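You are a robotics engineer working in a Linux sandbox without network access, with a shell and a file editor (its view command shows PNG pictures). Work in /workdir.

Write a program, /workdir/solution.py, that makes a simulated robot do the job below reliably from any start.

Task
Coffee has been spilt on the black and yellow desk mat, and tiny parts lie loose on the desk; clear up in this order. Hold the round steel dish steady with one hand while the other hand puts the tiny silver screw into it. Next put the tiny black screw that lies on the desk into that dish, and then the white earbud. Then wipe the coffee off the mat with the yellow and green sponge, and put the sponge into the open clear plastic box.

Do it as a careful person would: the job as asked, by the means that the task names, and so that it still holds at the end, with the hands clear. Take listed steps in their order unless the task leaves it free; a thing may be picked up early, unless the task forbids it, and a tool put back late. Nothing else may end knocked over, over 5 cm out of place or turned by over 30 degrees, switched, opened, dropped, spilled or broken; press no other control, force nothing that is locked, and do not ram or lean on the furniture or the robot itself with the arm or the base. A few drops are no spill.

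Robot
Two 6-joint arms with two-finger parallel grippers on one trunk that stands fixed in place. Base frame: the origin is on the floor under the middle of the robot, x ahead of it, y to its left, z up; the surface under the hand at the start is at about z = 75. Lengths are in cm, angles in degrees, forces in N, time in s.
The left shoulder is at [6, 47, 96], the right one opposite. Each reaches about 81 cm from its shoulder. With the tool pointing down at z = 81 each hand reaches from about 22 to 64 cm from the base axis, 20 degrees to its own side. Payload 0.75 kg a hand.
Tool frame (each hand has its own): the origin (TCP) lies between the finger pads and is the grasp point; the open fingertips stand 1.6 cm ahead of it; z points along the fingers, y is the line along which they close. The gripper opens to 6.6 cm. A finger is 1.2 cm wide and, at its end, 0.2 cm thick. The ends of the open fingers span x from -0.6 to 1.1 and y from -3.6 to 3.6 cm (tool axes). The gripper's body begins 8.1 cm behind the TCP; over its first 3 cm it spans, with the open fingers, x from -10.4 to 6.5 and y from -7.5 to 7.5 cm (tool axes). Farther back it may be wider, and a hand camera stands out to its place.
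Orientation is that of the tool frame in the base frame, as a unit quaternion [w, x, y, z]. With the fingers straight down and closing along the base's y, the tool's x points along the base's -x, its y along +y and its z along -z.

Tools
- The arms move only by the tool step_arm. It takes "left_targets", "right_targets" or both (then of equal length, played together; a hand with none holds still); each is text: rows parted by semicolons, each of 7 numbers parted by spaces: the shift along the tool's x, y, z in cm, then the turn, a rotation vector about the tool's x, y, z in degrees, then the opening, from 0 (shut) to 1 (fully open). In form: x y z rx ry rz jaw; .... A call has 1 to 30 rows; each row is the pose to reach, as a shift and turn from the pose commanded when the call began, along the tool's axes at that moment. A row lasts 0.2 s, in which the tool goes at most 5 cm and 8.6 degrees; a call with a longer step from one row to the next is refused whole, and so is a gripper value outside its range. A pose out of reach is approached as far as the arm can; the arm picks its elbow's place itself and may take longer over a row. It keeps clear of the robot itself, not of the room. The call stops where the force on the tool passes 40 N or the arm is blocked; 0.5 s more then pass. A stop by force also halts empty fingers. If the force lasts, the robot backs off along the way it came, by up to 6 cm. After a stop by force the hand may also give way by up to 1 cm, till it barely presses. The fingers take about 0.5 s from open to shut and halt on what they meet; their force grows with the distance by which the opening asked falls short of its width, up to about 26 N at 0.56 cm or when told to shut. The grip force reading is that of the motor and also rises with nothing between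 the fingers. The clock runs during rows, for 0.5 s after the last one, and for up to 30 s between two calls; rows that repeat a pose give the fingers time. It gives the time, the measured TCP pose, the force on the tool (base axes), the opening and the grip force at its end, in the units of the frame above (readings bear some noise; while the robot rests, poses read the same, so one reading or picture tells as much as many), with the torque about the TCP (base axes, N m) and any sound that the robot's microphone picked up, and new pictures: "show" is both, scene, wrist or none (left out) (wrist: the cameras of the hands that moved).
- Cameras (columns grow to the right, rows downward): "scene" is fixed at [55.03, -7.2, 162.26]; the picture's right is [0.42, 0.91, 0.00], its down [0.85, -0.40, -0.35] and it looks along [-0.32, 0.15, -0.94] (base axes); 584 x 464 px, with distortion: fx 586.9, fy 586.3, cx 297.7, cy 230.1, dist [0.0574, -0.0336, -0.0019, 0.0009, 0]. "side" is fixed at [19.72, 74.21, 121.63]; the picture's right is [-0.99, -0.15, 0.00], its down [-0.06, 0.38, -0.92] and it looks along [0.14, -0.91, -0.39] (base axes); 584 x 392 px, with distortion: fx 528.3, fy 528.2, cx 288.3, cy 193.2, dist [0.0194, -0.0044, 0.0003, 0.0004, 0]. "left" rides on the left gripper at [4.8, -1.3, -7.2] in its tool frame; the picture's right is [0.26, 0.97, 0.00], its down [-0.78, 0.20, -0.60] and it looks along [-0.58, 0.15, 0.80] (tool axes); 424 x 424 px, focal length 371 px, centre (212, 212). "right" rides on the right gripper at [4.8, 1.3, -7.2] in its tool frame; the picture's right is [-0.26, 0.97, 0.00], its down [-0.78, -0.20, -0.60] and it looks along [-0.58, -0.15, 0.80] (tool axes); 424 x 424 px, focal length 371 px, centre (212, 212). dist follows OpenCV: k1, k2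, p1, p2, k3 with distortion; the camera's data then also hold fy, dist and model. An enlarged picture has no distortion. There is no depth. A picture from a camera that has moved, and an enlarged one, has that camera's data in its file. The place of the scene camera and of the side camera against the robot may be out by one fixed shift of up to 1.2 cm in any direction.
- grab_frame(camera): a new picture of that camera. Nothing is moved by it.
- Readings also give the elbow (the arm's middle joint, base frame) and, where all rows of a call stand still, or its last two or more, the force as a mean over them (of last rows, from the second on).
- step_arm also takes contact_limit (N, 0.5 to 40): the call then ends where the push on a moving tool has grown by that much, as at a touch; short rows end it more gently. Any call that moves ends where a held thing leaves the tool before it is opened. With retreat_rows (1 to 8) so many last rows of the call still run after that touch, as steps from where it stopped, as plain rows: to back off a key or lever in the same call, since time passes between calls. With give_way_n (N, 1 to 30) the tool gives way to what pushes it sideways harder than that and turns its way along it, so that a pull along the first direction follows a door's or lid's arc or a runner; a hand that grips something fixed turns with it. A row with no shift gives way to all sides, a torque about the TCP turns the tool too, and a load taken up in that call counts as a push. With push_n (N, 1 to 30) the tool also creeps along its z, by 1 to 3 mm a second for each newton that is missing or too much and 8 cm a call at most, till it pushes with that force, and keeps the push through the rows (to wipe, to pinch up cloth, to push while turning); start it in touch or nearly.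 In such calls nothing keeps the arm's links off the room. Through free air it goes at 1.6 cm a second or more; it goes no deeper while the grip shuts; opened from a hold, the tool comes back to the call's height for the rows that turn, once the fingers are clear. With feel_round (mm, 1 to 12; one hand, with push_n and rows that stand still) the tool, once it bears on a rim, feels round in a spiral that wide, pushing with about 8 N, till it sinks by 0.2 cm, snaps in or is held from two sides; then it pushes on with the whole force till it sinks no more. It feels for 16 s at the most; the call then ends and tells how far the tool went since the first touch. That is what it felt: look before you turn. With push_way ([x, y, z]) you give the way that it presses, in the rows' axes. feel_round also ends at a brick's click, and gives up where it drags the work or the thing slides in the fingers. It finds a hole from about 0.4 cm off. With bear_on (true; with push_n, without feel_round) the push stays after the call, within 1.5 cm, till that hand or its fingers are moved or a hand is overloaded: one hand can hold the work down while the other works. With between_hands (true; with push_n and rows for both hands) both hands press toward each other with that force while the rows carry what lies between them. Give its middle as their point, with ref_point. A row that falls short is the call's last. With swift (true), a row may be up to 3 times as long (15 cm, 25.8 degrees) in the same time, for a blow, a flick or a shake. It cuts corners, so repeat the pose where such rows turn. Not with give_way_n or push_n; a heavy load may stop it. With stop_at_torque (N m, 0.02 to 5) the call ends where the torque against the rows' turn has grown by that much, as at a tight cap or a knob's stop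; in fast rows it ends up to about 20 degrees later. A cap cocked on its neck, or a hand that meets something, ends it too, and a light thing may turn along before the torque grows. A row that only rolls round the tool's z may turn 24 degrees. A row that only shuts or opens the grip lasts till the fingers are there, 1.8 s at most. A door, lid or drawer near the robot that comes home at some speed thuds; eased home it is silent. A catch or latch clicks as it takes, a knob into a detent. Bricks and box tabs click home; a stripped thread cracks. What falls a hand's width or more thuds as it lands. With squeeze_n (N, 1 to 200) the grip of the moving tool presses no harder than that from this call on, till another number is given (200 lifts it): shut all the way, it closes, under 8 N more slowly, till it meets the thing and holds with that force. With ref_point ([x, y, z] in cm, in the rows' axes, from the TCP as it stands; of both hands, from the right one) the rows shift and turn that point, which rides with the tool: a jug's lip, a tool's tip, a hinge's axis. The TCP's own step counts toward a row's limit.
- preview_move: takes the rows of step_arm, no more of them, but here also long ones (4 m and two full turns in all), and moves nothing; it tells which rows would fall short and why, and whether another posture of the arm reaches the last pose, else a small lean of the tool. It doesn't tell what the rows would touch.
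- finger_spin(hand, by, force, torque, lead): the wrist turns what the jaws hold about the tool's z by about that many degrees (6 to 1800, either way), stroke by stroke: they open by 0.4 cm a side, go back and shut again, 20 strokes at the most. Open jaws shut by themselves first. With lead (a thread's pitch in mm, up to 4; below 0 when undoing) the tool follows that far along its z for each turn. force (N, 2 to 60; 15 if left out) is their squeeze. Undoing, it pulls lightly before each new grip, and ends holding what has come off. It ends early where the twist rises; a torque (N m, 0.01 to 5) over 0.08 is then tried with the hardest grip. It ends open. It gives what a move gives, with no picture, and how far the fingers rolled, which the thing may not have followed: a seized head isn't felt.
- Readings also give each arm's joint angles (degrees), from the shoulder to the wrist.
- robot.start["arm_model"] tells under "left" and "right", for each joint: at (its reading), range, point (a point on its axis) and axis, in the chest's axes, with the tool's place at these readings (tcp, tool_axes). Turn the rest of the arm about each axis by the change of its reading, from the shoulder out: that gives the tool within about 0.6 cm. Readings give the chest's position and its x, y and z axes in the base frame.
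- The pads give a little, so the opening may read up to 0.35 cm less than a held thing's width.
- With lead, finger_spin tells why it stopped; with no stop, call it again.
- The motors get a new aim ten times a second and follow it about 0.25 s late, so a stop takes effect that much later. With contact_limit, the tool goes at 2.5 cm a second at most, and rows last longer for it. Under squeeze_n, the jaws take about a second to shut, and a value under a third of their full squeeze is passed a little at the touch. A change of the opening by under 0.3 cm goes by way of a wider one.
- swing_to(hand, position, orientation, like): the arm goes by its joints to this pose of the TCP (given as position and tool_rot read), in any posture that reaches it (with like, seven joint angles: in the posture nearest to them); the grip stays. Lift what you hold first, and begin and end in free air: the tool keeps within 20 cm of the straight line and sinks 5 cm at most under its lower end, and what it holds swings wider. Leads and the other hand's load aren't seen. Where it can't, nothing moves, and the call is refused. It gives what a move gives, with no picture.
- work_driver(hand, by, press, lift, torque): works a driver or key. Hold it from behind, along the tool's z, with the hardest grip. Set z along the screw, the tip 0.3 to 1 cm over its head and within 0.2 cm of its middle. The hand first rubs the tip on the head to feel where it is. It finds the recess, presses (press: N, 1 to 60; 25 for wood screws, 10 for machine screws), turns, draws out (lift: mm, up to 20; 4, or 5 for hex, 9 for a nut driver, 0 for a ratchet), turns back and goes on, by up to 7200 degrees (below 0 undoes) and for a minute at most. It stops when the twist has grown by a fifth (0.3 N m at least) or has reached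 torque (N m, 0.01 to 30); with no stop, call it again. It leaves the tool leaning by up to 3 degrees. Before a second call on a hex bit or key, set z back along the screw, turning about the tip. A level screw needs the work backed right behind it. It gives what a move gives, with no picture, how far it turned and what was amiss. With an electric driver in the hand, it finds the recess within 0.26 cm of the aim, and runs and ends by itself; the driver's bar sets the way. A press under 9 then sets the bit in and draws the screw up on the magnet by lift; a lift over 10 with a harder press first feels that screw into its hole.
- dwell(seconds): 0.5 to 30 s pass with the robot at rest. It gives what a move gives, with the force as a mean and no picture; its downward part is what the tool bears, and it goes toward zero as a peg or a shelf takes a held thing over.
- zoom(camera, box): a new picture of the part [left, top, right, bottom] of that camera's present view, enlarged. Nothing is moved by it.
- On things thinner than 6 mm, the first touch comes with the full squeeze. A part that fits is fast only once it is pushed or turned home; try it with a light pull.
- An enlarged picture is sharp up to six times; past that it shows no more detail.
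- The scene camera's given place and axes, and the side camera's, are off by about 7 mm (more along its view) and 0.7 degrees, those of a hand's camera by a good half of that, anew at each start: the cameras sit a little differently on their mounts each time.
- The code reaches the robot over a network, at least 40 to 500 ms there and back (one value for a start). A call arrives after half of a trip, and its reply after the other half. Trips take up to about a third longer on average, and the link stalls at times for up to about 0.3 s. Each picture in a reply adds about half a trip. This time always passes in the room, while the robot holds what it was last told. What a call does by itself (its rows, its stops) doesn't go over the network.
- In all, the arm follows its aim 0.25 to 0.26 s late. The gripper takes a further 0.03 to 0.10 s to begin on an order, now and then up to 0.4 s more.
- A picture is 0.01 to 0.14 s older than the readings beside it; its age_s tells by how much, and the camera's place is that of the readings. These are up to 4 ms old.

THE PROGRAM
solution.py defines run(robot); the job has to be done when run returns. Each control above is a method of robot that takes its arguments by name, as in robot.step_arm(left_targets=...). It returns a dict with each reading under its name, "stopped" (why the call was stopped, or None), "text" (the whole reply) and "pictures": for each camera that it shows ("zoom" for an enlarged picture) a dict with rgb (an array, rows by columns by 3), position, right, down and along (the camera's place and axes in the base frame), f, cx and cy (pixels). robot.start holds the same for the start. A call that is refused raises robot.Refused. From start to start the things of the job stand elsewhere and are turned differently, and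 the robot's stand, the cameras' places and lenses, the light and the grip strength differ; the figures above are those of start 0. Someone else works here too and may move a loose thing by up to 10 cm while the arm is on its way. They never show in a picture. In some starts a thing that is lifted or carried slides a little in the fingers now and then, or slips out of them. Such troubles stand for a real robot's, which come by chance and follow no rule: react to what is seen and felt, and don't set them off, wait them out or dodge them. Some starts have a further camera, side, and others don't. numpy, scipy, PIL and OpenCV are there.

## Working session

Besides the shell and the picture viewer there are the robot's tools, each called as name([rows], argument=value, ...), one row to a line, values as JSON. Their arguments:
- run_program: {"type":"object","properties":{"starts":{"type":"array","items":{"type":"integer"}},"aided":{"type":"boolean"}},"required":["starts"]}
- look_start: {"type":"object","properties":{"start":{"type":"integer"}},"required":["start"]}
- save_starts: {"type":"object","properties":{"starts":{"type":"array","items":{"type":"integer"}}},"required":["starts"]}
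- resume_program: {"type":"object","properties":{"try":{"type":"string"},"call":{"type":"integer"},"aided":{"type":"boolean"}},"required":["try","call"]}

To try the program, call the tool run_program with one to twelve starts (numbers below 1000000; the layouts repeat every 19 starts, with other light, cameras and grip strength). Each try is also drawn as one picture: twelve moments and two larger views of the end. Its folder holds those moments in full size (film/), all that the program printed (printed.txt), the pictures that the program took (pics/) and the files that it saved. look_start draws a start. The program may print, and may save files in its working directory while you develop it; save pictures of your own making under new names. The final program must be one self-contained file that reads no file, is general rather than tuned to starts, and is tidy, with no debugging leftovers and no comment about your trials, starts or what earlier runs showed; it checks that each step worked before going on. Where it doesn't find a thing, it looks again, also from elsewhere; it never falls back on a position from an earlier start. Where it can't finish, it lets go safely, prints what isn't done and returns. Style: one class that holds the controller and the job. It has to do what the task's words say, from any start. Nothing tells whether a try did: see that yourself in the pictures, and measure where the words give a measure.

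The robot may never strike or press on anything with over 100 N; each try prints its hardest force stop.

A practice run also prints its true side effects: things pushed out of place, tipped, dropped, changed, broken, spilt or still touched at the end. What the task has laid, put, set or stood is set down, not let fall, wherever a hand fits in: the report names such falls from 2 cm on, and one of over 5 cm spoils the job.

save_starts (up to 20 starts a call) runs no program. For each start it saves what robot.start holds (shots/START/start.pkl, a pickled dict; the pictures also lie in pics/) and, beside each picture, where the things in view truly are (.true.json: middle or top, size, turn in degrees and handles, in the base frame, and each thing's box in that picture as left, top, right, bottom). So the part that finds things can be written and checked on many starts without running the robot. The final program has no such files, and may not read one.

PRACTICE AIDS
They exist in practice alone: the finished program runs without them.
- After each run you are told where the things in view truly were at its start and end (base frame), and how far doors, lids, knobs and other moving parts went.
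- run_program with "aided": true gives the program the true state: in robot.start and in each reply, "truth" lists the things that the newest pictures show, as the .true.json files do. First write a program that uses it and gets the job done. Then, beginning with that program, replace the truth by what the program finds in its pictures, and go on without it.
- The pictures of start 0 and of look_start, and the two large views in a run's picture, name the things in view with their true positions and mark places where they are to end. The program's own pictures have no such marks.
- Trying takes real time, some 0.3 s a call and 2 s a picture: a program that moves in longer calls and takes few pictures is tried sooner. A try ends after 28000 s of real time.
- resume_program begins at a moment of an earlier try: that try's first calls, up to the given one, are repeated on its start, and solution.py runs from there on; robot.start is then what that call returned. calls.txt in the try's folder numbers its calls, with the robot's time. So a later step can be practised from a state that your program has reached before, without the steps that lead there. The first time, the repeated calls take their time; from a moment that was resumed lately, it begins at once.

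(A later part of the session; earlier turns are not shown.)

```bash
cd /workdir; cat src/a_head.py src/b_geometry.py src/c_views.py
```

```text
"""Clear the desk: two screws and an earbud into the dish, wipe up the coffee, box the sponge.

The motor readings are off by several degrees, so the program first calibrates both arms and
the cameras against each other on the grain of the desk. All later poses are true ones.

A pose is [x, y, z, lean x, lean y, yaw]: the point between the ends of the fingers (cm), how
far the wrist leans toward the base's x and y, and the turn from the start's heading (degrees).
"""
from functools import lru_cache
from itertools import product
from types import SimpleNamespace

import cv2
import numpy as np
from scipy import ndimage
from scipy.optimize import least_squares, minimize
from scipy.spatial import cKDTree
from scipy.spatial.transform import Rotation

DESK = 75.0
MAT = DESK + 0.3
WORK_AREA = (27.0, 66.0, -46.0, 44.0)       # x from, x to, y from, y to
ROLLING_AREA = (27.0, 66.0, -58.0, 44.0)    # with the bare desk beside it, where the earbud may get to
DISH = SimpleNamespace(size=(14.94, 14.94), corner=7.47, top=DESK + 4.1, taper=1.6, faint=0.1)
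BOX = SimpleNamespace(size=(16.0, 8.8), corner=2.3, top=DESK + 6.0, taper=0.8, faint=0.03)
SPONGE = SimpleNamespace(size=(9.5, 6.5), corner=0.8, top=DESK + 3.1, taper=0.0)
EARBUD = SimpleNamespace(size=(2.5, 2.5), corner=1.25, top=DESK + 2.1, taper=0.0)
SCREW = SimpleNamespace(size=(1.6, 0.6), corner=0.3, top=DESK + 0.6, taper=0.0)
DISH_FLOOR = DESK + 1.3
DISH_LANE = (43.0, 47.0)                    # x at which the dish is clear of the desk's edge and of the gear behind
EARBUD_RADIUS = 1.1
HOVER = DESK + 7.0                          # fingertips clear of every loose thing
CRUISE = DESK + 12.0
PARKING_POSES = (28, 48, 101, 0, 0, -20), (22, 63, 101, 0, 0, 25), (44, 48, 101, 0, 0, -20)    # of the left hand
PRELOAD = 0.35                              # how far below the desk the fingers aim, to be sure to touch it
RIM_LEAN = 20.0                             # the wall of the dish slopes outward
RIM_OPENING = 2.6
SPONGE_GIVE = 0.6                           # how far a finger may press into it in passing
SPONGE_GRIP = DESK + 1.3
SPONGE_OFFSET = 1.2                         # gripped ahead of its middle, so that it hangs deeper into the box
STROKE = 3.0
ATTEMPTS = 8

DOWN = np.diag([-1.0, 1.0, -1.0])
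TIP = np.array([0.32, 0.0, 1.6])            # between the ends of the fingers, tool frame
OPEN = 6.6
WRIST_BEHIND_TIP = 21.6
REACH = 58.3                                # shoulder to wrist, with the elbow still bent
LINK = 30.3                                 # upper arm and forearm
JOINTS = [0, 1, 3, 4, 5, 6]
JOINT_LAG = np.radians([0.13, 1.2, 0.4, 0.1, 0.25, 0.1])
JOINT_SAG = np.radians([0.0, -0.6, -0.3, 0.0, -0.2, 0.0])
GRAIN_STEP = 0.1
NO_BALLS = np.empty((0, 4))


# ---------------------------------------------------------------- geometry and kinematics

def turn(vector):
    return cv2.Rodrigues(np.asarray(vector, float))[0]


def turn_vector(matrix):
    return Rotation.from_matrix(matrix).as_rotvec()


def squared_up(matrix):
    u, _, v = np.linalg.svd(np.asarray(matrix, float))
    return u @ v


def heading(degrees):
    return np.stack([np.cos(np.radians(degrees)), np.sin(np.radians(degrees))], -1)


def bearing(vector):
    return np.degrees(np.arctan2(vector[1], vector[0]))


def aligned(yaw_near, yaw):
    """Of a yaw and its opposite, the one that is nearer."""
    return (yaw - yaw_near + 90) % 180 - 90 + yaw_near


def length(vectors):
    return np.linalg.norm(vectors, axis=-1)


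def at_level(xy, z):
    xy = np.asarray(xy, float)
    return np.concatenate([xy, np.broadcast_to(z, xy.shape[:-1])[..., None]], -1)


def axes_of(pose):
    """Tool axes (as columns) of one pose or of an array of poses."""
    angles = np.radians(np.asarray(pose, float)[..., 3:])
    lean = np.stack([-angles[..., 1], angles[..., 0], 0 * angles[..., 0]], -1)
    return (Rotation.from_rotvec(lean) * Rotation.from_rotvec(angles * [0, 0, 1])).as_matrix() @ DOWN


def pose_from(tip, axes, yaw_near):
    up = -axes[:, 2]
    lean = up[:2] / np.sinc(np.arccos(np.clip(up[2], -1, 1)) / np.pi)
    yaw = bearing((turn([lean[1], -lean[0], 0]) @ axes @ DOWN)[:, 0])
    return np.r_[tip, np.degrees(lean), (yaw - yaw_near + 180) % 360 - 180 + yaw_near]


def shifted(pose, x=0.0, y=0.0, z=0.0):
    return pose + np.array([x, y, z, 0, 0, 0])


def at_height(pose, z):
    return shifted(pose, z=z - pose[2])


def backed_to(pose, z):
    """The pose moved along its fingers till the tip is at height z."""
    along = axes_of(pose)[:, 2]
    return shifted(pose, *(along * (z - pose[2]) / along[2]))


def forward(arm, angles):
    """TCP, tool axes and Jacobian at these joint angles."""
    rotation, shift = np.eye(3), np.zeros(3)
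    axes, points = [], []
    for axis, point, change in zip(arm.axis, arm.point, angles - arm.at):
        axes.append(rotation @ axis)
        points.append(rotation @ point + shift)
        rotation = rotation @ turn(axis * change)
        shift = points[-1] - rotation @ point
    tcp = rotation @ arm.tcp + shift
    return tcp, rotation @ arm.tool_axes, np.hstack([np.cross(axes, tcp - points), axes]).T


def inverse(arm, tcp, axes, angles):
    """Joint angles near the given ones that put the TCP there."""
    weight = np.array([1, 1, 1, 20, 20, 20])
    for _ in range(20):
        place, rotation, jacobian = forward(arm, angles)
        error = np.r_[tcp - place, turn_vector(axes @ rotation.T)] * weight
        if length(error) < 1e-3:
            break
        jacobian = jacobian * weight[:, None]
        step = np.linalg.solve(jacobian.T @ jacobian + 0.3 * np.eye(6), jacobian.T @ error)
        angles = angles + step * min(1.0, 0.3 / np.abs(step).max())
    return angles


def stretch(arm, pose):
    """Distance from the shoulder to the wrist."""
    return length(pose[..., :3] - WRIST_BEHIND_TIP * axes_of(pose)[..., 2] - arm.shoulder)


def within_reach(arm, pose):
    """The pose, leaning toward the shoulder as far as the reach calls for."""
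    pose = np.array(pose, float)
    home = arm.shoulder[:2] - pose[:2]
    while stretch(arm, pose) > REACH and length(pose[3:5]) < 60:
        pose[3:5] += 0.25 * home / length(home)
    return pose


def finger_section(side, opening, back):
    """Corners (tool frame) of a finger's cross-section at this distance from its end."""
    outer = min(0.28 + 0.477 * back, 2.7)
    rear = 0.8 + 0.19 * back + 0.6 * (back > 6)
    front = -0.16 - 0.373 * min(back, 7.5)
    return np.array([[x, side * (opening / 2 + y), TIP[2] - back]
                     for x in (rear, front) for y in (0.108 * back, outer)])


@lru_cache
def hand_balls(opening):
    """Balls (x, y, z from the tip in tool axes, and radius) that outline the fingers and the hand."""
    balls = []
    for side, back in product((-1, 1), (0, 0.6, 1.3, 2, 2.7, 3.3, 3.9, 4.5, 5.1, 6, 7.5, 9)):
        corners = finger_section(side, opening, back)
        balls += [[*point, 0] for point in (corners[1], corners[3], corners[[1, 3]].mean(0), corners[2])]
    balls += [[x, y, -8.9, 1.6] for x, y in product((-1.5, 1.5), np.linspace(-6.2, 6.2, 6))]
    balls += [[5.2, y, -8.6, 1.5] for y in (-1.3, 1.3)]
    balls += [[x, 0, -11.3, 2.9] for x in (-9.3, -5.5, 3)]
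    balls += [[0, 0, z, 4.0] for z in (-13, -16.5, -20, -23)]
    return np.array(balls) - [*TIP, 0]


def hand_at(poses, opening):
    """The hand's balls in the base frame, for one pose or for an array of poses."""
    balls = hand_balls(opening)
    centres = poses[..., None, :3] + balls[:, :3] @ axes_of(poses).swapaxes(-1, -2)
    return at_level(centres, balls[:, 3])


def arm_at(arm, poses, opening):
    """The balls of the hand together with those of the forearm and the upper arm."""
    wrist = poses[..., :3] - WRIST_BEHIND_TIP * axes_of(poses)[..., 2]
    span = arm.shoulder - wrist
    up = np.cross(np.cross(span, [0, 0, 1]), span)
    bend = up * (np.sqrt(np.maximum(LINK ** 2 - length(span) ** 2 / 4, 0)) / length(up))[..., None]
    links = [wrist + share * span + (1 - abs(2 * share - 1)) * bend for share in np.arange(1, 13) / 12]
    return np.concatenate([hand_at(poses, opening), at_level(np.stack(links, -2), 4.0)], -2)


def swept_by(arm, path, opening):
    poses = np.vstack([np.linspace(start, stop, int(length((stop - start) / [1, 1, 1, 4, 4, 4]) / 4) + 2)
                       for start, stop in zip(path, path[1:])])
    return arm_at(arm, poses, opening).reshape(-1, 4)


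def parking_pose(arm, eye):
    """A pose beside the work area in which the arm hides little of it from this eye."""
    rays = at_level(grid_over(WORK_AREA, 2.0), DESK).reshape(-1, 1, 3) - eye

    def hidden(pose):
        balls = arm_at(arm, pose, OPEN)
        return (length(np.cross(rays, balls[:, :3] - eye)) < balls[:, 3] * length(rays)).any(1).mean().round(1)

    return min(np.array(PARKING_POSES, float) * [1, arm.side, 1, 1, arm.side, arm.side], key=hidden)


def resting_on(poses, opening, z):
    """The poses, raised or lowered till the lowest corner of a finger is at height z."""
    balls = hand_at(poses, opening)
    return poses + np.multiply.outer(z - balls[..., 2].min(-1), [0, 0, 1, 0, 0, 0])


def gap_to_thing(balls, thing):
    """Room between the balls and a thing, taken as a solid prism that tapers downward."""
    shape = thing.shape
    flat = (balls[..., :2] - thing.place) @ np.transpose([heading(thing.yaw), heading(thing.yaw + 90)])
    flat = abs(flat) - np.array(shape.size) / 2 + shape.corner
    above = balls[..., 2] - shape.top - 0.1
    beside = length(np.maximum(flat, 0)) + np.minimum(flat.max(-1), 0) - shape.corner
    beside = beside + 0.7 * shape.taper * np.maximum(-above, 0) / (shape.top - DESK)
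    gap = np.hypot(np.maximum(beside, 0), np.maximum(above, 0)) + np.minimum(np.maximum(beside, above), 0)
    return (gap - balls[..., 3]).min(-1)


def gap_to_balls(balls, others):
    gaps = [cKDTree(others[others[:, 3] == radius, :3]).query(balls[..., :3])[0] - radius
            for radius in np.unique(others[:, 3])]
    return (np.min(gaps, 0, initial=np.inf) - balls[..., 3]).min(-1)


def leans(most, step):
    grid = grid_over((-most, most + 1, -most, most + 1), step).reshape(-1, 2)
    return grid[length(grid) <= most]


def poses_from(*choices):
    """One row for every way to pick from each list of choices."""
    choices = [np.reshape(choice, (len(choice), -1)) for choice in choices]
    picks = np.indices([len(choice) for choice in choices]).reshape(len(choices), -1)
    return np.hstack([choice[pick] for choice, pick in zip(choices, picks)]).astype(float)


# ---------------------------------------------------------------- pictures

def make_view(picture):
    return SimpleNamespace(
        rgb=np.asarray(picture["rgb"]), place=np.array(picture["position"], float),
        axes=squared_up(np.transpose([picture["right"], picture["down"], picture["along"]])),
        focal=np.array([picture["f"], picture.get("fy") or picture["f"]], float),
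        centre=np.array([picture["cx"], picture["cy"]]) - 0.5, dist=picture.get("dist"),
        clear=np.ones(np.shape(picture["rgb"])[:2], np.uint8))


def changed(record, **fields):
    return SimpleNamespace(**{**vars(record), **fields})


def mounted(view, arm):
    tcp, axes, _ = forward(arm, view.motors + arm.offset)
    return changed(view, place=tcp + axes @ arm.camera_place, axes=axes @ arm.camera_axes)


def project(view, points):
    local = (np.asarray(points, float) - view.place) @ view.axes
    flat = local[..., :2] / np.maximum(local[..., 2:], 0.05)
    if view.dist is not None:
        k1, k2, p1, p2, k3 = view.dist
        x, y = np.moveaxis(np.clip(flat, -0.9, 0.9), -1, 0)
        r = x * x + y * y
        gain = 1 + k1 * r + k2 * r ** 2 + k3 * r ** 3
        flat = np.stack([x * gain + 2 * p1 * x * y + p2 * (r + 2 * x * x),
                         y * gain + p1 * (r + 2 * y * y) + 2 * p2 * x * y], -1)
    return flat * view.focal + view.centre


def sample(image, pixels):
    return ndimage.map_coordinates(image, [pixels[..., 1], pixels[..., 0]], order=1, mode="nearest")


def in_sight(view, points):
    pixels = project(view, points)
    return ndimage.map_coordinates(view.clear, [pixels[..., 1], pixels[..., 0]], order=0) > 0


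def blur(image, sigma):
    return cv2.GaussianBlur(image.astype(np.float32), (0, 0), sigma)


def blur_within(image, mask, sigma):
    mask = mask.astype(np.float32)
    if image.ndim == 3:
        mask = np.dstack([mask] * 3)
    return blur(image * mask, sigma) / (blur(mask, sigma) + 1e-6)


def disc(radius):
    return cv2.getStructuringElement(cv2.MORPH_ELLIPSE, (2 * int(round(radius)) + 1,) * 2)


def grid_over(area, step):
    return np.stack(np.meshgrid(np.arange(area[0], area[1], step), np.arange(area[2], area[3], step),
                                indexing="ij"), -1)


def pixel_size(view, points):
    """Width of the bit of level surface that one pixel covers at these points."""
    depth = np.maximum((points - view.place) @ view.axes[:, 2], 1.0)
    return depth / view.focal[0] * np.sqrt(depth / np.maximum(view.place[2] - points[..., 2], 1.0))


def plan_view(view, grid, z, coarsest=0.25):
    """The picture as seen from above on the level z, and where it shows that level."""
    points = at_level(grid, z)
    pixels = project(view, points).astype(np.float32)
    size = pixel_size(view, points)
    seen = (cv2.remap(view.clear, pixels, None, cv2.INTER_NEAREST) > 0) & (size < coarsest)
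    image = view.rgb.astype(np.float32)
    if seen.any():
        sigma = 0.45 * (grid[1, 0, 0] - grid[0, 0, 0]) / np.median(size[seen])
        if sigma > 0.5:
            image = blur(image, sigma)
    return cv2.remap(image, pixels, None, cv2.INTER_LINEAR, borderMode=cv2.BORDER_REPLICATE), seen


# ---------------------------------------------------------------- calibration

def grain(view, grid):
    """Fine texture of the desk top, free of brightness and contrast."""
    image, seen = plan_view(view, grid, DESK, 0.2)
    shade = np.log(image.mean(2) + 15)
    fine = blur_within(shade, seen, 0.8) - blur_within(shade, seen, 2.5)
    return fine / np.sqrt(blur_within(fine * fine, seen, 3) + 2e-5) * seen, seen


def match_grain(view, grid, reference, radius, half=15):
    """Pairs of places: where the view puts a patch of grain, and where the reference has it."""
    texture, seen = grain(view, grid)
    cover = cv2.blur(seen.astype(np.float32), (2 * half + 1,) * 2)
    span = int(radius / GRAIN_STEP)
    padded = np.pad(reference, span)
    pairs = []
    for i, j in product(*(range(half, n - half, half) for n in texture.shape)):
        if cover[i, j] < 0.85 or reference[i, j] == 0:
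            continue
        fit = cv2.matchTemplate(padded[i - half:i + half + 1 + 2 * span, j - half:j + half + 1 + 2 * span],
                                texture[i - half:i + half + 1, j - half:j + half + 1], cv2.TM_CCORR_NORMED)
        _, best, _, (b, a) = cv2.minMaxLoc(fit)
        if best > 0.35 and 0 < a < 2 * span and 0 < b < 2 * span:
            before, after = fit[[a - 1, a], [b, b - 1]], fit[[a + 1, a], [b, b + 1]]
            peak = np.array([a, b]) - span + 0.5 * (before - after) / (before - 2 * best + after - 1e-9)
            pairs.append([grid[i, j], grid[i, j] + peak * GRAIN_STEP])
    return np.reshape(pairs, (-1, 2, 2))


def register(view, grid, reference):
    """Lay a hand view on the reference. Gives its matching rays (camera axes) and their places."""
    spread = np.array([0.7, 0.7, 0.7, 0.05, 0.05, 0.05])
    random = np.random.default_rng(0)
    for radius, tolerance in ((5.0, 0.4), (2.0, 0.25), (0.8, 0.2)):
        pairs = match_grain(view, grid, reference, radius)
        if len(pairs) < 20:
            return None
        rays = at_level(pairs[:, 0], DESK) - view.place
        motion = np.stack([np.broadcast_to(unit, rays.shape) for unit in np.eye(3)]
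                          + [np.cross(unit, rays) for unit in np.eye(3)], -1)
        motion = (motion[:, :2] - (rays[:, :2] / rays[:, 2:])[..., None] * motion[:, 2:]) * spread
        moved = pairs[:, 1] - pairs[:, 0]
        damping = np.eye(6) * (tolerance / 2) ** 2
        draws = random.integers(len(pairs), size=(800, 3))
        system = motion[draws].reshape(-1, 6, 6)
        guesses = np.linalg.solve(system.swapaxes(1, 2) @ system + damping,
                                  system.swapaxes(1, 2) @ moved[draws].reshape(-1, 6, 1))[..., 0]
        misses = length(np.einsum("mij,nj->nmi", motion, guesses) - moved)
        guess = guesses[np.argmax(np.exp(-(misses / tolerance) ** 2).sum(1) - 0.1 * (guesses ** 2).sum(1))]
        for _ in range(6):
            miss = length(motion @ guess - moved)
            weight = np.exp(-0.5 * (miss / tolerance) ** 2)[:, None]
            system = (motion * weight[..., None]).reshape(-1, 6)
            guess = np.linalg.solve(system.T @ system + damping, system.T @ (moved * weight).ravel())
        good = miss < tolerance
        found = rays[good] @ view.axes, pairs[good, 1]
        guess = guess * spread
        view = changed(view, place=view.place + guess[:3], axes=turn(guess[3:]) @ view.axes)
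    return found if good.sum() >= max(30, 0.5 * len(good)) else None


def fingertip_edges():
    """Points along the edges that outline the open fingertips in a hand camera."""
    edges = []
    for side in (-1, 1):
        end, back = finger_section(side, OPEN, 0.0), finger_section(side, OPEN, 2.0)
        for start, stop in ((back[1], end[1]), (end[0], end[2]), (end[2], back[2])):
            edges.append(np.linspace(start, stop, 12)[1:-1][::side])
    return np.array(edges)


def fit_fingertips(views, place, axes):
    """Place of a hand camera in the tool frame, from where the open fingertips show."""
    shade = np.log(np.sort([view.rgb.mean(2) for view in views], 0)[-2:].mean(0) + 10)
    camera = changed(views[0], place=place, axes=axes)
    edges = fingertip_edges()
    pixels = project(camera, edges)
    along = pixels[:, -1] - pixels[:, 0]
    outward = (along[:, ::-1] * [-1, 1] / length(along)[:, None])[:, None]
    shift = np.zeros(3)
    for span, gap in ((1.5, 6.0), (0.3, 2.5), (0.08, 1.5)):
        shifts = shift + np.array(list(product(np.linspace(-span, span, 21), repeat=3)))
        pixels = project(camera, edges - shifts[:, None, None])
        soft = blur(shade, gap / 1.5)
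        contrast = sample(soft, pixels + gap * outward) - sample(soft, pixels - gap * outward)
        shift = shifts[np.argmax(contrast.mean((1, 2)))]
    return place + shift
```

```bash
cd /workdir; cat src/d_find.py
```

```text
# ---------------------------------------------------------------- finding things

def tones(image):
    """Logarithms of the brightness, of red over green and of blue over green."""
    red, green, blue = np.moveaxis(np.log(image.astype(np.float32) + 5), -1, 0)
    return np.stack([green, red - green, blue - green], -1)


def wood_hue(views):
    """The commonest warm hue in one camera's pictures: that of the bare desk."""
    grid = grid_over(WORK_AREA, 0.5)
    colours = np.concatenate([image[seen] for image, seen in (plan_view(view, grid, DESK) for view in views)])
    hues = tones(colours[(colours[:, 1] > 90) & (colours.max(1) < 250)])[:, 1:]
    counts, reds, blues = np.histogram2d(*hues.T, bins=60, range=[(-0.15, 0.45), (-0.7, -0.1)])
    red, blue = np.unravel_index(np.argmax(blur(counts, 2)), counts.shape)
    return np.array([reds[red], blues[blue]]) + 0.005


def plan_tones(view, grid, z, coarsest=0.25):
    """Brightness, redness and blueness of a plan view, each against that of the bare desk."""
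    light, red, blue = np.moveaxis(tones(view.rgb[::4, ::4]) - [0, *view.wood], -1, 0)
    bare = is_wood(light - 5, red, blue)
    level = np.median(light[bare]) if bare.sum() > 100 else 5.0
    image, seen = plan_view(view, grid, z, coarsest)
    return *np.moveaxis(tones(image) - np.float32([level, *view.wood]), -1, 0), seen


def is_wood(light, red, blue):
    return (light > -0.9) & (abs(red) < 0.08) & (blue < 0.09) & (blue > -0.2)


def is_green(light, red, blue):
    return (light > -1.9) & (red < -0.25) & (red + blue < -0.15)


def is_coffee(light, red, blue):
    return red > np.where(light < -0.6, 0.15, 0.3)


def is_yellow(light, red, blue):
    return (light > -0.8) & (abs(red) < 0.2) & (blue < -0.35)


def is_black(light, red, blue):
    return (light < -0.6) & (abs(red + 0.1) < 0.2) & (blue > 0.03)


def is_white(light, red, blue):
    return (light > -0.6) & (blue - red > 0.13) & (red > -0.3) & (blue < 0.55)


def share_of(views, grid, z, test):
    """Which share of the views finds each place of the plan to pass the test, and where any view looks."""
    passed, count = np.zeros((2, *grid.shape[:2]), np.float32)
    for view in views:
        *colour, seen = plan_tones(view, grid, z)
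        passed += seen & test(*colour)
        count += seen
    return passed / np.maximum(count, 1), count > 0


def around(place, radius):
    return place[0] - radius, place[0] + radius, place[1] - radius, place[1] + radius


def blobs(mask, grid, least, most):
    """The places in each connected part of the mask whose area (square cm) lies in this range."""
    step = grid[1, 0, 0] - grid[0, 0, 0]
    _, labels, stats, _ = cv2.connectedComponentsWithStats(mask.astype(np.uint8))
    return [grid[labels == n] for n, area in enumerate(stats[:, 4] * step ** 2) if n and least < area < most]


def off_background(field, width):
    levels = np.clip(128 + 60 * field, 0, 255).astype(np.uint8)
    return field - blur(cv2.medianBlur(levels, int(width) | 1) - 127.5, 3) / 60


def sighting(shape, place, yaw, score, shade=0.0):
    return SimpleNamespace(shape=shape, place=np.array(place, float), yaw=float(yaw), score=float(score), shade=shade)


def merged(sightings):
    """One sighting for each place at which there are any, the best supported first."""
    groups = []
    for one in sorted(sightings, key=lambda one: -one.score):
        group = next((group for group in groups if length(group[0].place - one.place) < 0.7), [])
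        if not group:
            groups.append(group)
        group.append(one)
    found = []
    for group in groups:
        weights = np.array([one.score for one in group])
        ways = np.exp(1j * np.radians([one.yaw for one in group]))
        axis = np.sqrt(weights @ ways ** 2)
        yaw = np.angle(axis, deg=True) + 180 * ((weights @ ways / axis).real < 0)
        *place, shade = np.average([[*one.place, one.shade] for one in group], 0, weights)
        found.append(sighting(group[0].shape, place, yaw, weights.sum(), shade))
    return sorted(found, key=lambda one: -one.score)


@lru_cache
def screw_shape(yaw, step):
    """Plan of a screw whose head lies toward this yaw."""
    grid = grid_over((-1.08, 1.09, -1.08, 1.09), step)
    along, across = grid @ heading(yaw), abs(grid @ heading(yaw + 90))
    return blur((abs(along) < 0.78) & (across < np.where(along > 0.45, 0.3, 0.15)), 0.045 / step)


def screws_in(view, area):
    """The screws in a view: they stand out from the wood by being grey, dark or glinting."""

    def oddness(grid):
        light, red, blue, seen = plan_tones(view, grid, DESK + 0.25, 0.11)
        cm = 1 / (grid[1, 0, 0] - grid[0, 0, 0])
        shade = off_background(light, 1.6 * cm)
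        odd = np.clip(off_background(blue - red, 1.6 * cm) + abs(shade) / 4, 0, 0.3).astype(np.float32) * seen
        desk_edge = cv2.morphologyEx(cv2.blur(odd, (int(0.5 * cm), 1)), cv2.MORPH_OPEN, np.ones((1, int(3 * cm) | 1)))
        plain = is_wood(light, red, blue) & seen
        return np.maximum(odd - desk_edge, 0) * (blur(plain, 0.5 * cm) > 0.2), shade, plain

    grid, found = grid_over(area, 0.08), []
    for blob in blobs(blur(oddness(grid)[0], 1.2) > 0.1, grid, 0.2, 2.5):
        patch = grid_over(around(blob.mean(0), 1.7), 0.03)
        odd, shade, plain = oddness(patch)
        if plain.mean() < 0.5:
            continue
        fits = [(cv2.minMaxLoc(cv2.matchTemplate(odd, screw_shape(yaw, 0.03), cv2.TM_CCOEFF_NORMED))[1::2], yaw)
                for yaw in range(0, 360, 6)]
        (score, (j, i)), yaw = max(fits)
        shape = screw_shape(yaw, 0.03)
        window = np.s_[i:i + len(shape), j:j + len(shape)]
        place = patch[window].mean((0, 1))
        probes = place + np.array([(1.1, 0), (-1.1, 0), (-0.2, 0.55), (-0.2, -0.55)]) @ heading([yaw, yaw + 90])
        ends, flanks = sample(blur(plain, 3), (probes - patch[0, 0])[:, ::-1] / 0.03).reshape(2, 2)
        if score > 0.66 and ends.max() > 0.85 and flanks.min() > 0.5:
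            found.append(sighting(SCREW, place, yaw, (score - 0.6) / 0.3, np.median(shade[window][shape > 0.7])))
    return found


def find_screw(views, area, black):
    screws = merged([screw for view in views for screw in screws_in(view, area)])
    return next((screw for screw in screws if screw.score > 0.9 and (screw.shade < -0.68) == black), None)


def find_earbud(views, area):
    """A white ball, alone on the wood."""
    grid, found = grid_over(area, 0.1), []
    for view in views:
        light, red, blue, seen = plan_tones(view, grid, DESK + EARBUD_RADIUS)
        white = cv2.morphologyEx((seen & is_white(light, red, blue)).astype(np.uint8), cv2.MORPH_OPEN, disc(4))
        for blob in blobs(white, grid, 2.0, 8.0):
            ray = at_level(blob.mean(0), DESK + EARBUD_RADIUS) - view.place
            steepness = -ray[2] / length(ray)
            short, long = 2 * np.sqrt(np.linalg.eigvalsh(np.cov(blob.T)))
            misfit = abs(short - EARBUD_RADIUS) + abs(long * steepness - EARBUD_RADIUS)
            ring = abs(length(grid - blob.mean(0)) - long - 0.6) < 0.3
            if misfit < 0.45 and seen[ring].mean() > 0.8 and is_wood(light, red, blue)[ring].mean() > 0.5:
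                found.append(sighting(EARBUD, blob.mean(0), 0, steepness * (1 - misfit)))
    return next(iter(merged(found)), None)


def outline(size, corner, yaw=0.0, spacing=0.25):
    """Points round a rectangle with round corners, and the outward directions there."""
    points, normals = [], []
    middles = (np.array(size) / 2 - corner) * [(1, 1), (-1, 1), (-1, -1), (1, -1)]
    for quarter, (middle, following) in enumerate(zip(middles, np.roll(middles, -1, 0))):
        arc = heading(90 * (quarter + np.arange(0, 1, spacing / (corner * np.pi / 2))))
        side = np.linspace(middle, following, int(length(following - middle) / spacing), endpoint=False)
        outward = np.tile(heading(90 * (quarter + 1)), (len(side), 1))
        points += [middle + corner * arc, side + corner * outward]
        normals += [arc, outward]
    axes = np.array([heading(yaw), heading(yaw + 90)])
    return np.vstack(points) @ axes, np.vstack(normals) @ axes


def fit_outline(field, grid, shape, order):
    """Best place and yaw of an outline in a field of edges, given as complex directions raised to the order."""
    step = grid[1, 0, 0] - grid[0, 0, 0]
    half = int(length(shape.size) / 2 / step) + 2

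    def misfit(guess):
        points, normals = outline(shape.size, shape.corner, guess[2])
        edges = sample(field, ((points + guess[:2] - grid[0, 0]) / step)[:, ::-1])
        return -np.mean((edges * (normals @ [1, -1j]) ** order).real)

    guesses = []
    for yaw in range(0, 180, 4) if shape.size[0] > shape.size[1] else [0]:
        points, normals = outline(shape.size, shape.corner, yaw)
        kernel = np.zeros((2 * half + 1,) * 2, np.complex64)
        np.add.at(kernel, tuple(np.round(points / step + half).astype(int).T), (normals @ [1, 1j]) ** order)
        fit = sum(cv2.filter2D(part(field).astype(np.float32), -1, part(kernel).copy(), borderType=cv2.BORDER_CONSTANT)
                  for part in (np.real, np.imag))
        _, best, _, (j, i) = cv2.minMaxLoc(fit)
        guesses.append((best, *grid[i, j], yaw))
    guess = np.array(max(guesses)[1:])
    best = minimize(misfit, guess, method="Nelder-Mead",
                    options=dict(initial_simplex=[guess, *(guess + np.diag([0.15, 0.15, 2]))], xatol=0.02, fatol=1))
    return sighting(shape, best.x[:2], best.x[2], -best.fun)


def without(view, things):
    """The view with these things masked."""
    clear = view.clear.copy()
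    for thing in things:
        points, normals = outline(thing.shape.size, thing.shape.corner, thing.yaw, 0.7)
        points = points + thing.place
        hull = np.vstack([at_level(points + 0.2 * normals, thing.shape.top),
                          at_level(points - thing.shape.taper * normals, DESK)])
        hull = hull[(hull - view.place) @ view.axes[:, 2] > 1]
        if len(hull) > 2:
            cv2.fillConvexPoly(clear, cv2.convexHull(project(view, hull).astype(np.int32)), 0)
    return changed(view, clear=clear)


def slopes(field):
    down, right = np.gradient(blur(field, 0.8))
    return down + 1j * right


def find_rim(views, area, shape):
    """The rim of the dish or of the box: the edges that all views put at the same place at its height."""
    grid = grid_over(area, 0.12)
    total, count = 0, 0
    for view in views:
        light, red, blue, seen = plan_tones(view, grid, shape.top)
        seen = cv2.erode(seen.astype(np.uint8), disc(2))
        edges = slopes(light) ** 2 + (2 * slopes(blue - red)) ** 2
        if shape is BOX:
            edges *= cv2.erode(((light > -0.75) & (blue > -0.3)).astype(np.uint8), disc(1))
        total = total + seen * edges / (abs(edges) + shape.faint ** 2)
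        count = count + seen
    found = fit_outline(total / np.maximum(count, 1), grid, shape, 2)
    return found if found.score > 0.4 else None


def find_sponge(views, area):
    grid = grid_over(area, 0.12)
    green, seen = share_of(views, grid, SPONGE.top, is_green)
    edges = -slopes(blur_within(green > 0.4, seen, 1.0)) * cv2.erode(seen.astype(np.uint8), disc(2))
    found = fit_outline(edges / 0.3, grid, SPONGE, 1)
    return found if found.score > 0.42 else None


def shows_over_rim(view, dish, places):
    """Whether the camera can see these places on the floor of the dish."""
    rays = view.place - at_level(places, DISH_FLOOR)
    return length(places + rays[..., :2] / rays[..., 2:] * (DISH.top - DISH_FLOOR) - dish.place) < 6.6


def clutter_in(view, dish):
    """The area (square cm) of the dish's smooth floor that shows fine detail. Every part adds to it."""
    grid = grid_over(around(dish.place, 5), 0.06)
    light, _, _, seen = plan_tones(view, grid, DISH_FLOOR + 0.3)
    seen &= (length(grid - dish.place) < 4.4) & shows_over_rim(view, dish, grid)
    detail = blur(abs(blur(light, 1) - blur_within(light, seen, 3)) * seen, 2)
    return (seen & (detail > 0.025)).sum() * 0.06 ** 2


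def lies_in(sponge, box):
    offset = sponge.place - box.place
    return abs(offset @ heading(box.yaw)) < 3.6 and abs(offset @ heading(box.yaw + 90)) < 1.8


def find_coffee(views, area):
    """The places in the largest brown patch that has the black and yellow of the mat all round it."""
    grid = grid_over(area, 0.12)
    brown, yellow, black = (share_of(views, grid, MAT, test)[0] for test in (is_coffee, is_yellow, is_black))
    brown = cv2.morphologyEx((brown > 0.3).astype(np.uint8), cv2.MORPH_OPEN, disc(1))
    patches = []
    for blob in blobs(cv2.morphologyEx(brown, cv2.MORPH_CLOSE, disc(5)), grid, 0.15, 100):
        distance = cKDTree(blob).query(grid, distance_upper_bound=4.0)[0]
        if (yellow + black)[abs(distance - 0.9) < 0.4].mean() > 0.6 and (yellow[distance < 4.0] > 0.6).mean() > 0.1:
            patches.append(blob)
    return max(patches, key=len, default=None)
```

```bash
cd /workdir; cat src/m_job.py
```

```text
# ---------------------------------------------------------------- controller and job

class DeskJob:
    """A step that goes wrong raises RuntimeError: the hands let go and retreat, and the step is tried again."""

    def __init__(self, robot):
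        self.robot = robot
        self.reading = robot.start
        self.scene = make_view(robot.start["pictures"]["scene"])
        self.left, self.right = self.arms = [self.make_arm("left", 1), self.make_arm("right", -1)]
        self.calibrated = False
        self.wood = {}                      # the desk's hue in each camera
        self.things = {}                    # what stands on the desk
        self.loose = ["earbud", "black screw", "silver screw"]
        self.spots = {}                     # where parts left the fingers over the dish, from its middle
        self.clutter = np.inf               # what the dish showed before the present part
        self.doubted = np.full(2, np.inf)   # where a hand's camera last failed to confirm a thing
        self.dish_home = None               # where the dish stood, if it had to be slid away
        self.coffee = None
        self.wiped = None                   # the area that has been wiped
        self.setbacks = 0                   # in the present step

    # -------- arm state

    def make_arm(self, name, side):
        model, chest = self.reading["arm_model"][name], np.array(self.reading["chest position"])
        axis, point = np.array(model["axis"])[JOINTS], np.array(model["point"])[JOINTS] + chest
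        tcp, axes = self.read_tool(name)
        camera = make_view(self.reading["pictures"][name])
        at = np.radians(model["at"])[JOINTS]
        arm = SimpleNamespace(
            name=name, side=side, at=at, axis=axis / length(axis)[:, None], point=point, shoulder=point[1],
            tcp=model["tcp"] + chest, tool_axes=squared_up(np.transpose(model["tool_axes"])),
            camera_place=(camera.place - tcp) @ axes, camera_axes=axes.T @ camera.axes,
            offset=np.zeros(6), aim=at.copy(), opening=OPEN, hold=None, easy_yaw=-45.0 * side)
        return changed(arm, home=parking_pose(arm, self.scene.place))

    def read_tool(self, name):
        w, x, y, z = self.reading[name + "_tool_rot"]
        return np.array(self.reading[name + "_position"], float), Rotation.from_quat([x, y, z, w]).as_matrix()

    def motors(self, arm):
        coarse = np.radians(self.reading[arm.name + "_joint angles"])[JOINTS]
        return inverse(arm, *self.read_tool(arm.name), coarse)

    def pose(self, arm):
        tcp, axes, _ = forward(arm, self.motors(arm) + arm.offset)
        return pose_from(tcp + axes @ TIP, axes, arm.easy_yaw)

    def width(self, arm):
        return self.reading[arm.name + "_grip_width"]

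    def force(self, arm):
        return self.reading[arm.name + "_grasp_force"]

    def other(self, arm):
        return self.right if arm is self.left else self.left

    # -------- motion

    def send(self, arm, aims, openings, **options):
        """One call, with a row for each aim of the joints. False where it ended early for a harmless reason."""
        origin, origin_axes, _ = forward(arm, arm.aim + JOINT_SAG)
        rows = []
        for aim, opening in zip(aims, openings):
            tcp, axes, _ = forward(arm, aim + JOINT_SAG)
            row = np.r_[(tcp - origin) @ origin_axes, np.degrees(turn_vector(origin_axes.T @ axes)), opening / OPEN]
            rows.append(" ".join(f"{value:.4f}" for value in row))
        self.reading = self.robot.step_arm(**{arm.name + "_targets": "; ".join(rows)}, **options)
        stop = self.reading["stopped"]
        arm.aim = self.motors(arm) - JOINT_SAG if stop else aims[-1]
        arm.opening = openings[-1]
        if stop and "left the tool" not in stop and self.pose(arm)[2] > DESK + 0.7:
            raise RuntimeError(stop)
        return not stop

    def play(self, arm, goals, opening, free):
        """Run through these joint angles. Every joint is led by the lag that its friction causes."""
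        angles = self.motors(arm)
        lead, aims = arm.aim - angles, []
        for goal in goals:
            wanted = np.clip(lead + 12 * (goal - angles), -JOINT_LAG, JOINT_LAG)
            most = 0.7 * JOINT_LAG + 0.3 * abs(lead)
            lead, angles = lead + np.clip(wanted - lead, -most, most), goal
            aims.append(angles + lead)
        arrived = self.send(arm, aims, [opening] * len(aims))
        if arrived and free:
            reached = self.motors(arm)
            arm.aim = reached + np.clip(lead + 0.25 * (angles - reached), -1.2 * JOINT_LAG, 1.2 * JOINT_LAG)
        return arrived

    def move(self, arm, *path, speed=2.2, opening=None, free=True):
        """Follow straight lines through the poses, easing in and out; speed is in cm a row."""
        here, knots, marks = self.pose(arm), [self.motors(arm)], [0.0]
        for pose in path:
            way, twist = length((pose - here).reshape(2, 3))
            count = int(max(way / 5, twist / 12)) + 1
            for knot in np.linspace(here, pose, count + 1)[1:]:
                knot = within_reach(arm, knot)
                axes = axes_of(knot)
                knots.append(inverse(arm, knot[:3] - axes @ TIP, axes, knots[-1] + arm.offset) - arm.offset)
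                marks.append(marks[-1] + max(way / speed, twist / min(5.0, 4 * speed), 1e-3) / count)
            here = pose
        pace = np.cumsum(np.r_[0.1, 0.3, 0.6, np.ones(max(0, int(marks[-1]) - 1)), 0.6, 0.3, 0.1])
        goals = np.transpose([np.interp(pace / pace[-1] * marks[-1], marks, joint) for joint in np.transpose(knots)])
        opening = arm.opening if opening is None else opening
        return all(self.play(arm, part, opening, free) for part in np.array_split(goals, (len(goals) + 29) // 30))

    def grip(self, arm, opening, squeeze=200, free=True):
        """Move the fingers. A free arm first drops its lead, which would make it creep."""
        for _ in range(3):
            aim = self.motors(arm) if free else arm.aim
            if self.send(arm, [aim] * 3, [arm.opening, opening, opening], squeeze_n=squeeze):
                break

    def pinch(self, arm, sink):
        """Shut the fingers on the desk, sinking by this much. A quick or hard pinch can shoot a screw away."""
        tcp, axes, _ = forward(arm, arm.aim)
        lower = inverse(arm, tcp - [0, 0, sink], axes, arm.aim)
        aims = [*np.linspace(arm.aim, lower, 16)] + [lower] * 12
        self.send(arm, aims, [*np.linspace(arm.opening, 0, 24)] + [0.0] * 4, squeeze_n=9)

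    def withdraw(self, arm):
        """Draw the fingers out the way they went in."""
        if self.pose(arm)[2] < HOVER - 0.5:
            self.move(arm, backed_to(self.pose(arm), HOVER + 0.5), speed=1.0)

    def hover(self, arm, pose, opening=None, height=HOVER):
        """Go over the top of everything to a place from which the fingers can slide down into the pose."""
        here, goal = self.pose(arm), backed_to(pose, height)
        path = at_height(here, max(here[2], CRUISE - 2)), at_height(goal, max(height + 3, CRUISE))
        self.move(arm, *path, opening=opening)
        self.move(arm, goal, speed=1.0)

    def descend(self, arm, pose):
        """Go down in two stages, so that the second starts from a known lag."""
        above = backed_to(pose, pose[2] + 1.5)
        self.move(arm, above, speed=1.0)
        if length((self.pose(arm) - above)[:3]) > 1.3:
            raise RuntimeError(f"the {arm.name} hand did not get to its place")
        self.move(arm, pose, speed=0.6, free=False)

    def park(self, arm):
        self.withdraw(arm)
        here = self.pose(arm)
        if length((here - arm.home)[:3]) > 5:
            self.move(arm, at_height(here, max(here[2], CRUISE + 2)), arm.home)

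    # -------- cameras

    def placed(self, view):
        """The view with all that is known by now about its camera."""
        view = changed(view, wood=self.wood.get(view.camera))
        if view.camera == "scene":
            return changed(view, place=self.scene.place, axes=self.scene.axes)
        return mounted(view, getattr(self, view.camera))

    def past_arms(self, view):
        """The view at its true place, with the arms that stand in it masked."""
        view = self.placed(view)
        for arm in self.arms:
            if arm.name != view.camera:
                balls = arm_at(arm, self.pose(arm), round(self.width(arm), 1))
                depths = (balls[:, :3] - view.place) @ view.axes[:, 2]
                for pixel, depth, radius in zip(project(view, balls[:, :3]), depths, balls[:, 3] + 1):
                    if depth > 5:
                        cv2.circle(view.clear, pixel.astype(int).tolist(), int(radius / depth * view.focal[0]), 0, -1)
        return view

    def hand_view(self, arm):
        view = make_view(self.robot.grab_frame(camera=arm.name)["pictures"][arm.name])
        view = changed(view, place=arm.camera_place, axes=arm.camera_axes, camera=arm.name, motors=self.motors(arm))
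        for side, backs in product((-1, 1), ((0, 5), (5, 7), (7, 9))):
            corners = np.vstack([finger_section(side, self.width(arm), back) for back in backs])
            cv2.fillConvexPoly(view.clear, cv2.convexHull(project(view, corners).astype(np.int32)), 0)
        return self.past_arms(changed(view, clear=cv2.erode(view.clear, disc(4))))

    def scene_view(self, box):
        picture = self.robot.zoom(camera="scene", box=[int(edge) for edge in box])["pictures"]["zoom"]
        return self.past_arms(changed(make_view(picture), camera="scene"))

    def scene_close_up(self, area):
        size = np.array(self.scene.rgb.shape[1::-1])
        pixels = project(self.scene, poses_from(area[:2], area[2:], [DESK, BOX.top]))
        first = np.clip(pixels.min(0), 0, size - 80)
        return self.scene_view([*first, *np.clip(pixels.max(0), first + 80, size)])

    def scene_tiles(self):
        """Enlarged, overlapping parts of the scene picture that cover the work area."""
        size = np.array(self.scene.rgb.shape[1::-1])
        tile = (size + 50) // 3
        pixels = project(self.scene, at_level(grid_over(WORK_AREA, 1.0), DESK)).reshape(-1, 2)
        corners = [np.array(share) * (size - tile) for share in product((0, 0.5, 1), repeat=2)]
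        return [self.scene_view([*corner, *(corner + tile)]) for corner in corners
                if np.all((pixels > corner + 8) & (pixels < corner + tile - 8), 1).sum() > 40]

    # -------- calibration

    def tour(self, arm):
        """Pictures of the arm's half of the desk from many sides, other ones after each setback."""
        detour = 2.5 * heading(140 * self.setbacks) * (self.setbacks > 0)
        views = []
        for stop in ((33, 30, 99, 0, 0, -10), (46, 26, 96, 0, -12, -100), (44, 17, 88, 12, 12, -125),
                     (33, 13, 98, 8, 0, -25), (40, 4, 92, -8, 14, -75), (32, 2, 92, 0, 12, -5),
                     (38, 9, 85, -18, 18, -40), (35, 15, 93, 0, 8, 55)):
            self.move(arm, shifted(stop, *detour) * [1, arm.side, 1, 1, arm.side, arm.side], opening=OPEN)
            self.reading = self.robot.dwell(seconds=0.5)
            views.append(self.hand_view(arm))
        self.move(arm, arm.home)
        return views

    def calibrate(self, tiles, tours):
        """Fit joint offsets and camera places so that all views agree on the desk top."""
        grid = grid_over(WORK_AREA, GRAIN_STEP)
        textures, seen = zip(*(grain(tile, grid) for tile in tiles))
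        reference = (np.sum(textures, 0) / np.maximum(np.sum(seen, 0), 1)).astype(np.float32)
        bare = cv2.blur(share_of(tiles, grid, DESK, is_wood)[0], (31, 31))
        mounts = [fit_fingertips(views, arm.camera_place, arm.camera_axes) for arm, views in zip(self.arms, tours)]
        matches = [[], []]
        for found, views in zip(matches, tours):
            for view in views:
                match = register(view, grid, reference)
                if match is not None:
                    rays, places = match
                    on_wood = sample(bare, (places - grid[0, 0])[:, ::-1] / GRAIN_STEP) > 0.5
                    found.append((view, rays, at_level(places, DESK) - self.scene.place, np.where(on_wood, DESK, MAT)))
        if min(map(len, matches)) < 3:
            raise RuntimeError("the cameras could not be matched to each other")
        spread = np.r_[[1.0] * 3, [0.012] * 3, ([0.02] * 3 + [0.04] * 3 + [0.02] * 3 + [0.005] * 3) * 2]

        def fitted(arm, mount, values):
            twist = turn(values[9:])
            return dict(offset=values[:6], camera_axes=twist @ arm.camera_axes,
                        camera_place=TIP + twist @ (mount - TIP) + values[6:9])

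        def landing(place, rays, levels):
            return place[:2] + rays[:, :2] * ((levels - place[2]) / rays[:, 2])[:, None]

        def misfit(scaled):
            values, gaps = scaled * spread, []
            for arm, mount, found, part in zip(self.arms, mounts, matches, values[6:].reshape(2, 12)):
                arm = changed(arm, **fitted(arm, mount, part))
                for view, rays, scene_rays, levels in found:
                    view = mounted(view, arm)
                    gaps.append(landing(view.place, rays @ view.axes.T, levels)
                                - landing(self.scene.place + values[:3], scene_rays @ turn(values[3:6]).T, levels))
            gaps = np.concatenate(gaps).ravel()
            return np.r_[gaps / 0.12 / (1 + (gaps / 0.08) ** 2) ** 0.3, scaled]

        values = least_squares(misfit, np.zeros(len(spread))).x * spread
        self.scene = changed(self.scene, place=self.scene.place + values[:3], axes=turn(values[3:6]) @ self.scene.axes)
        for arm, mount, part in zip(self.arms, mounts, values[6:].reshape(2, 12)):
            vars(arm).update(fitted(arm, mount, part))
        self.calibrated = True
```

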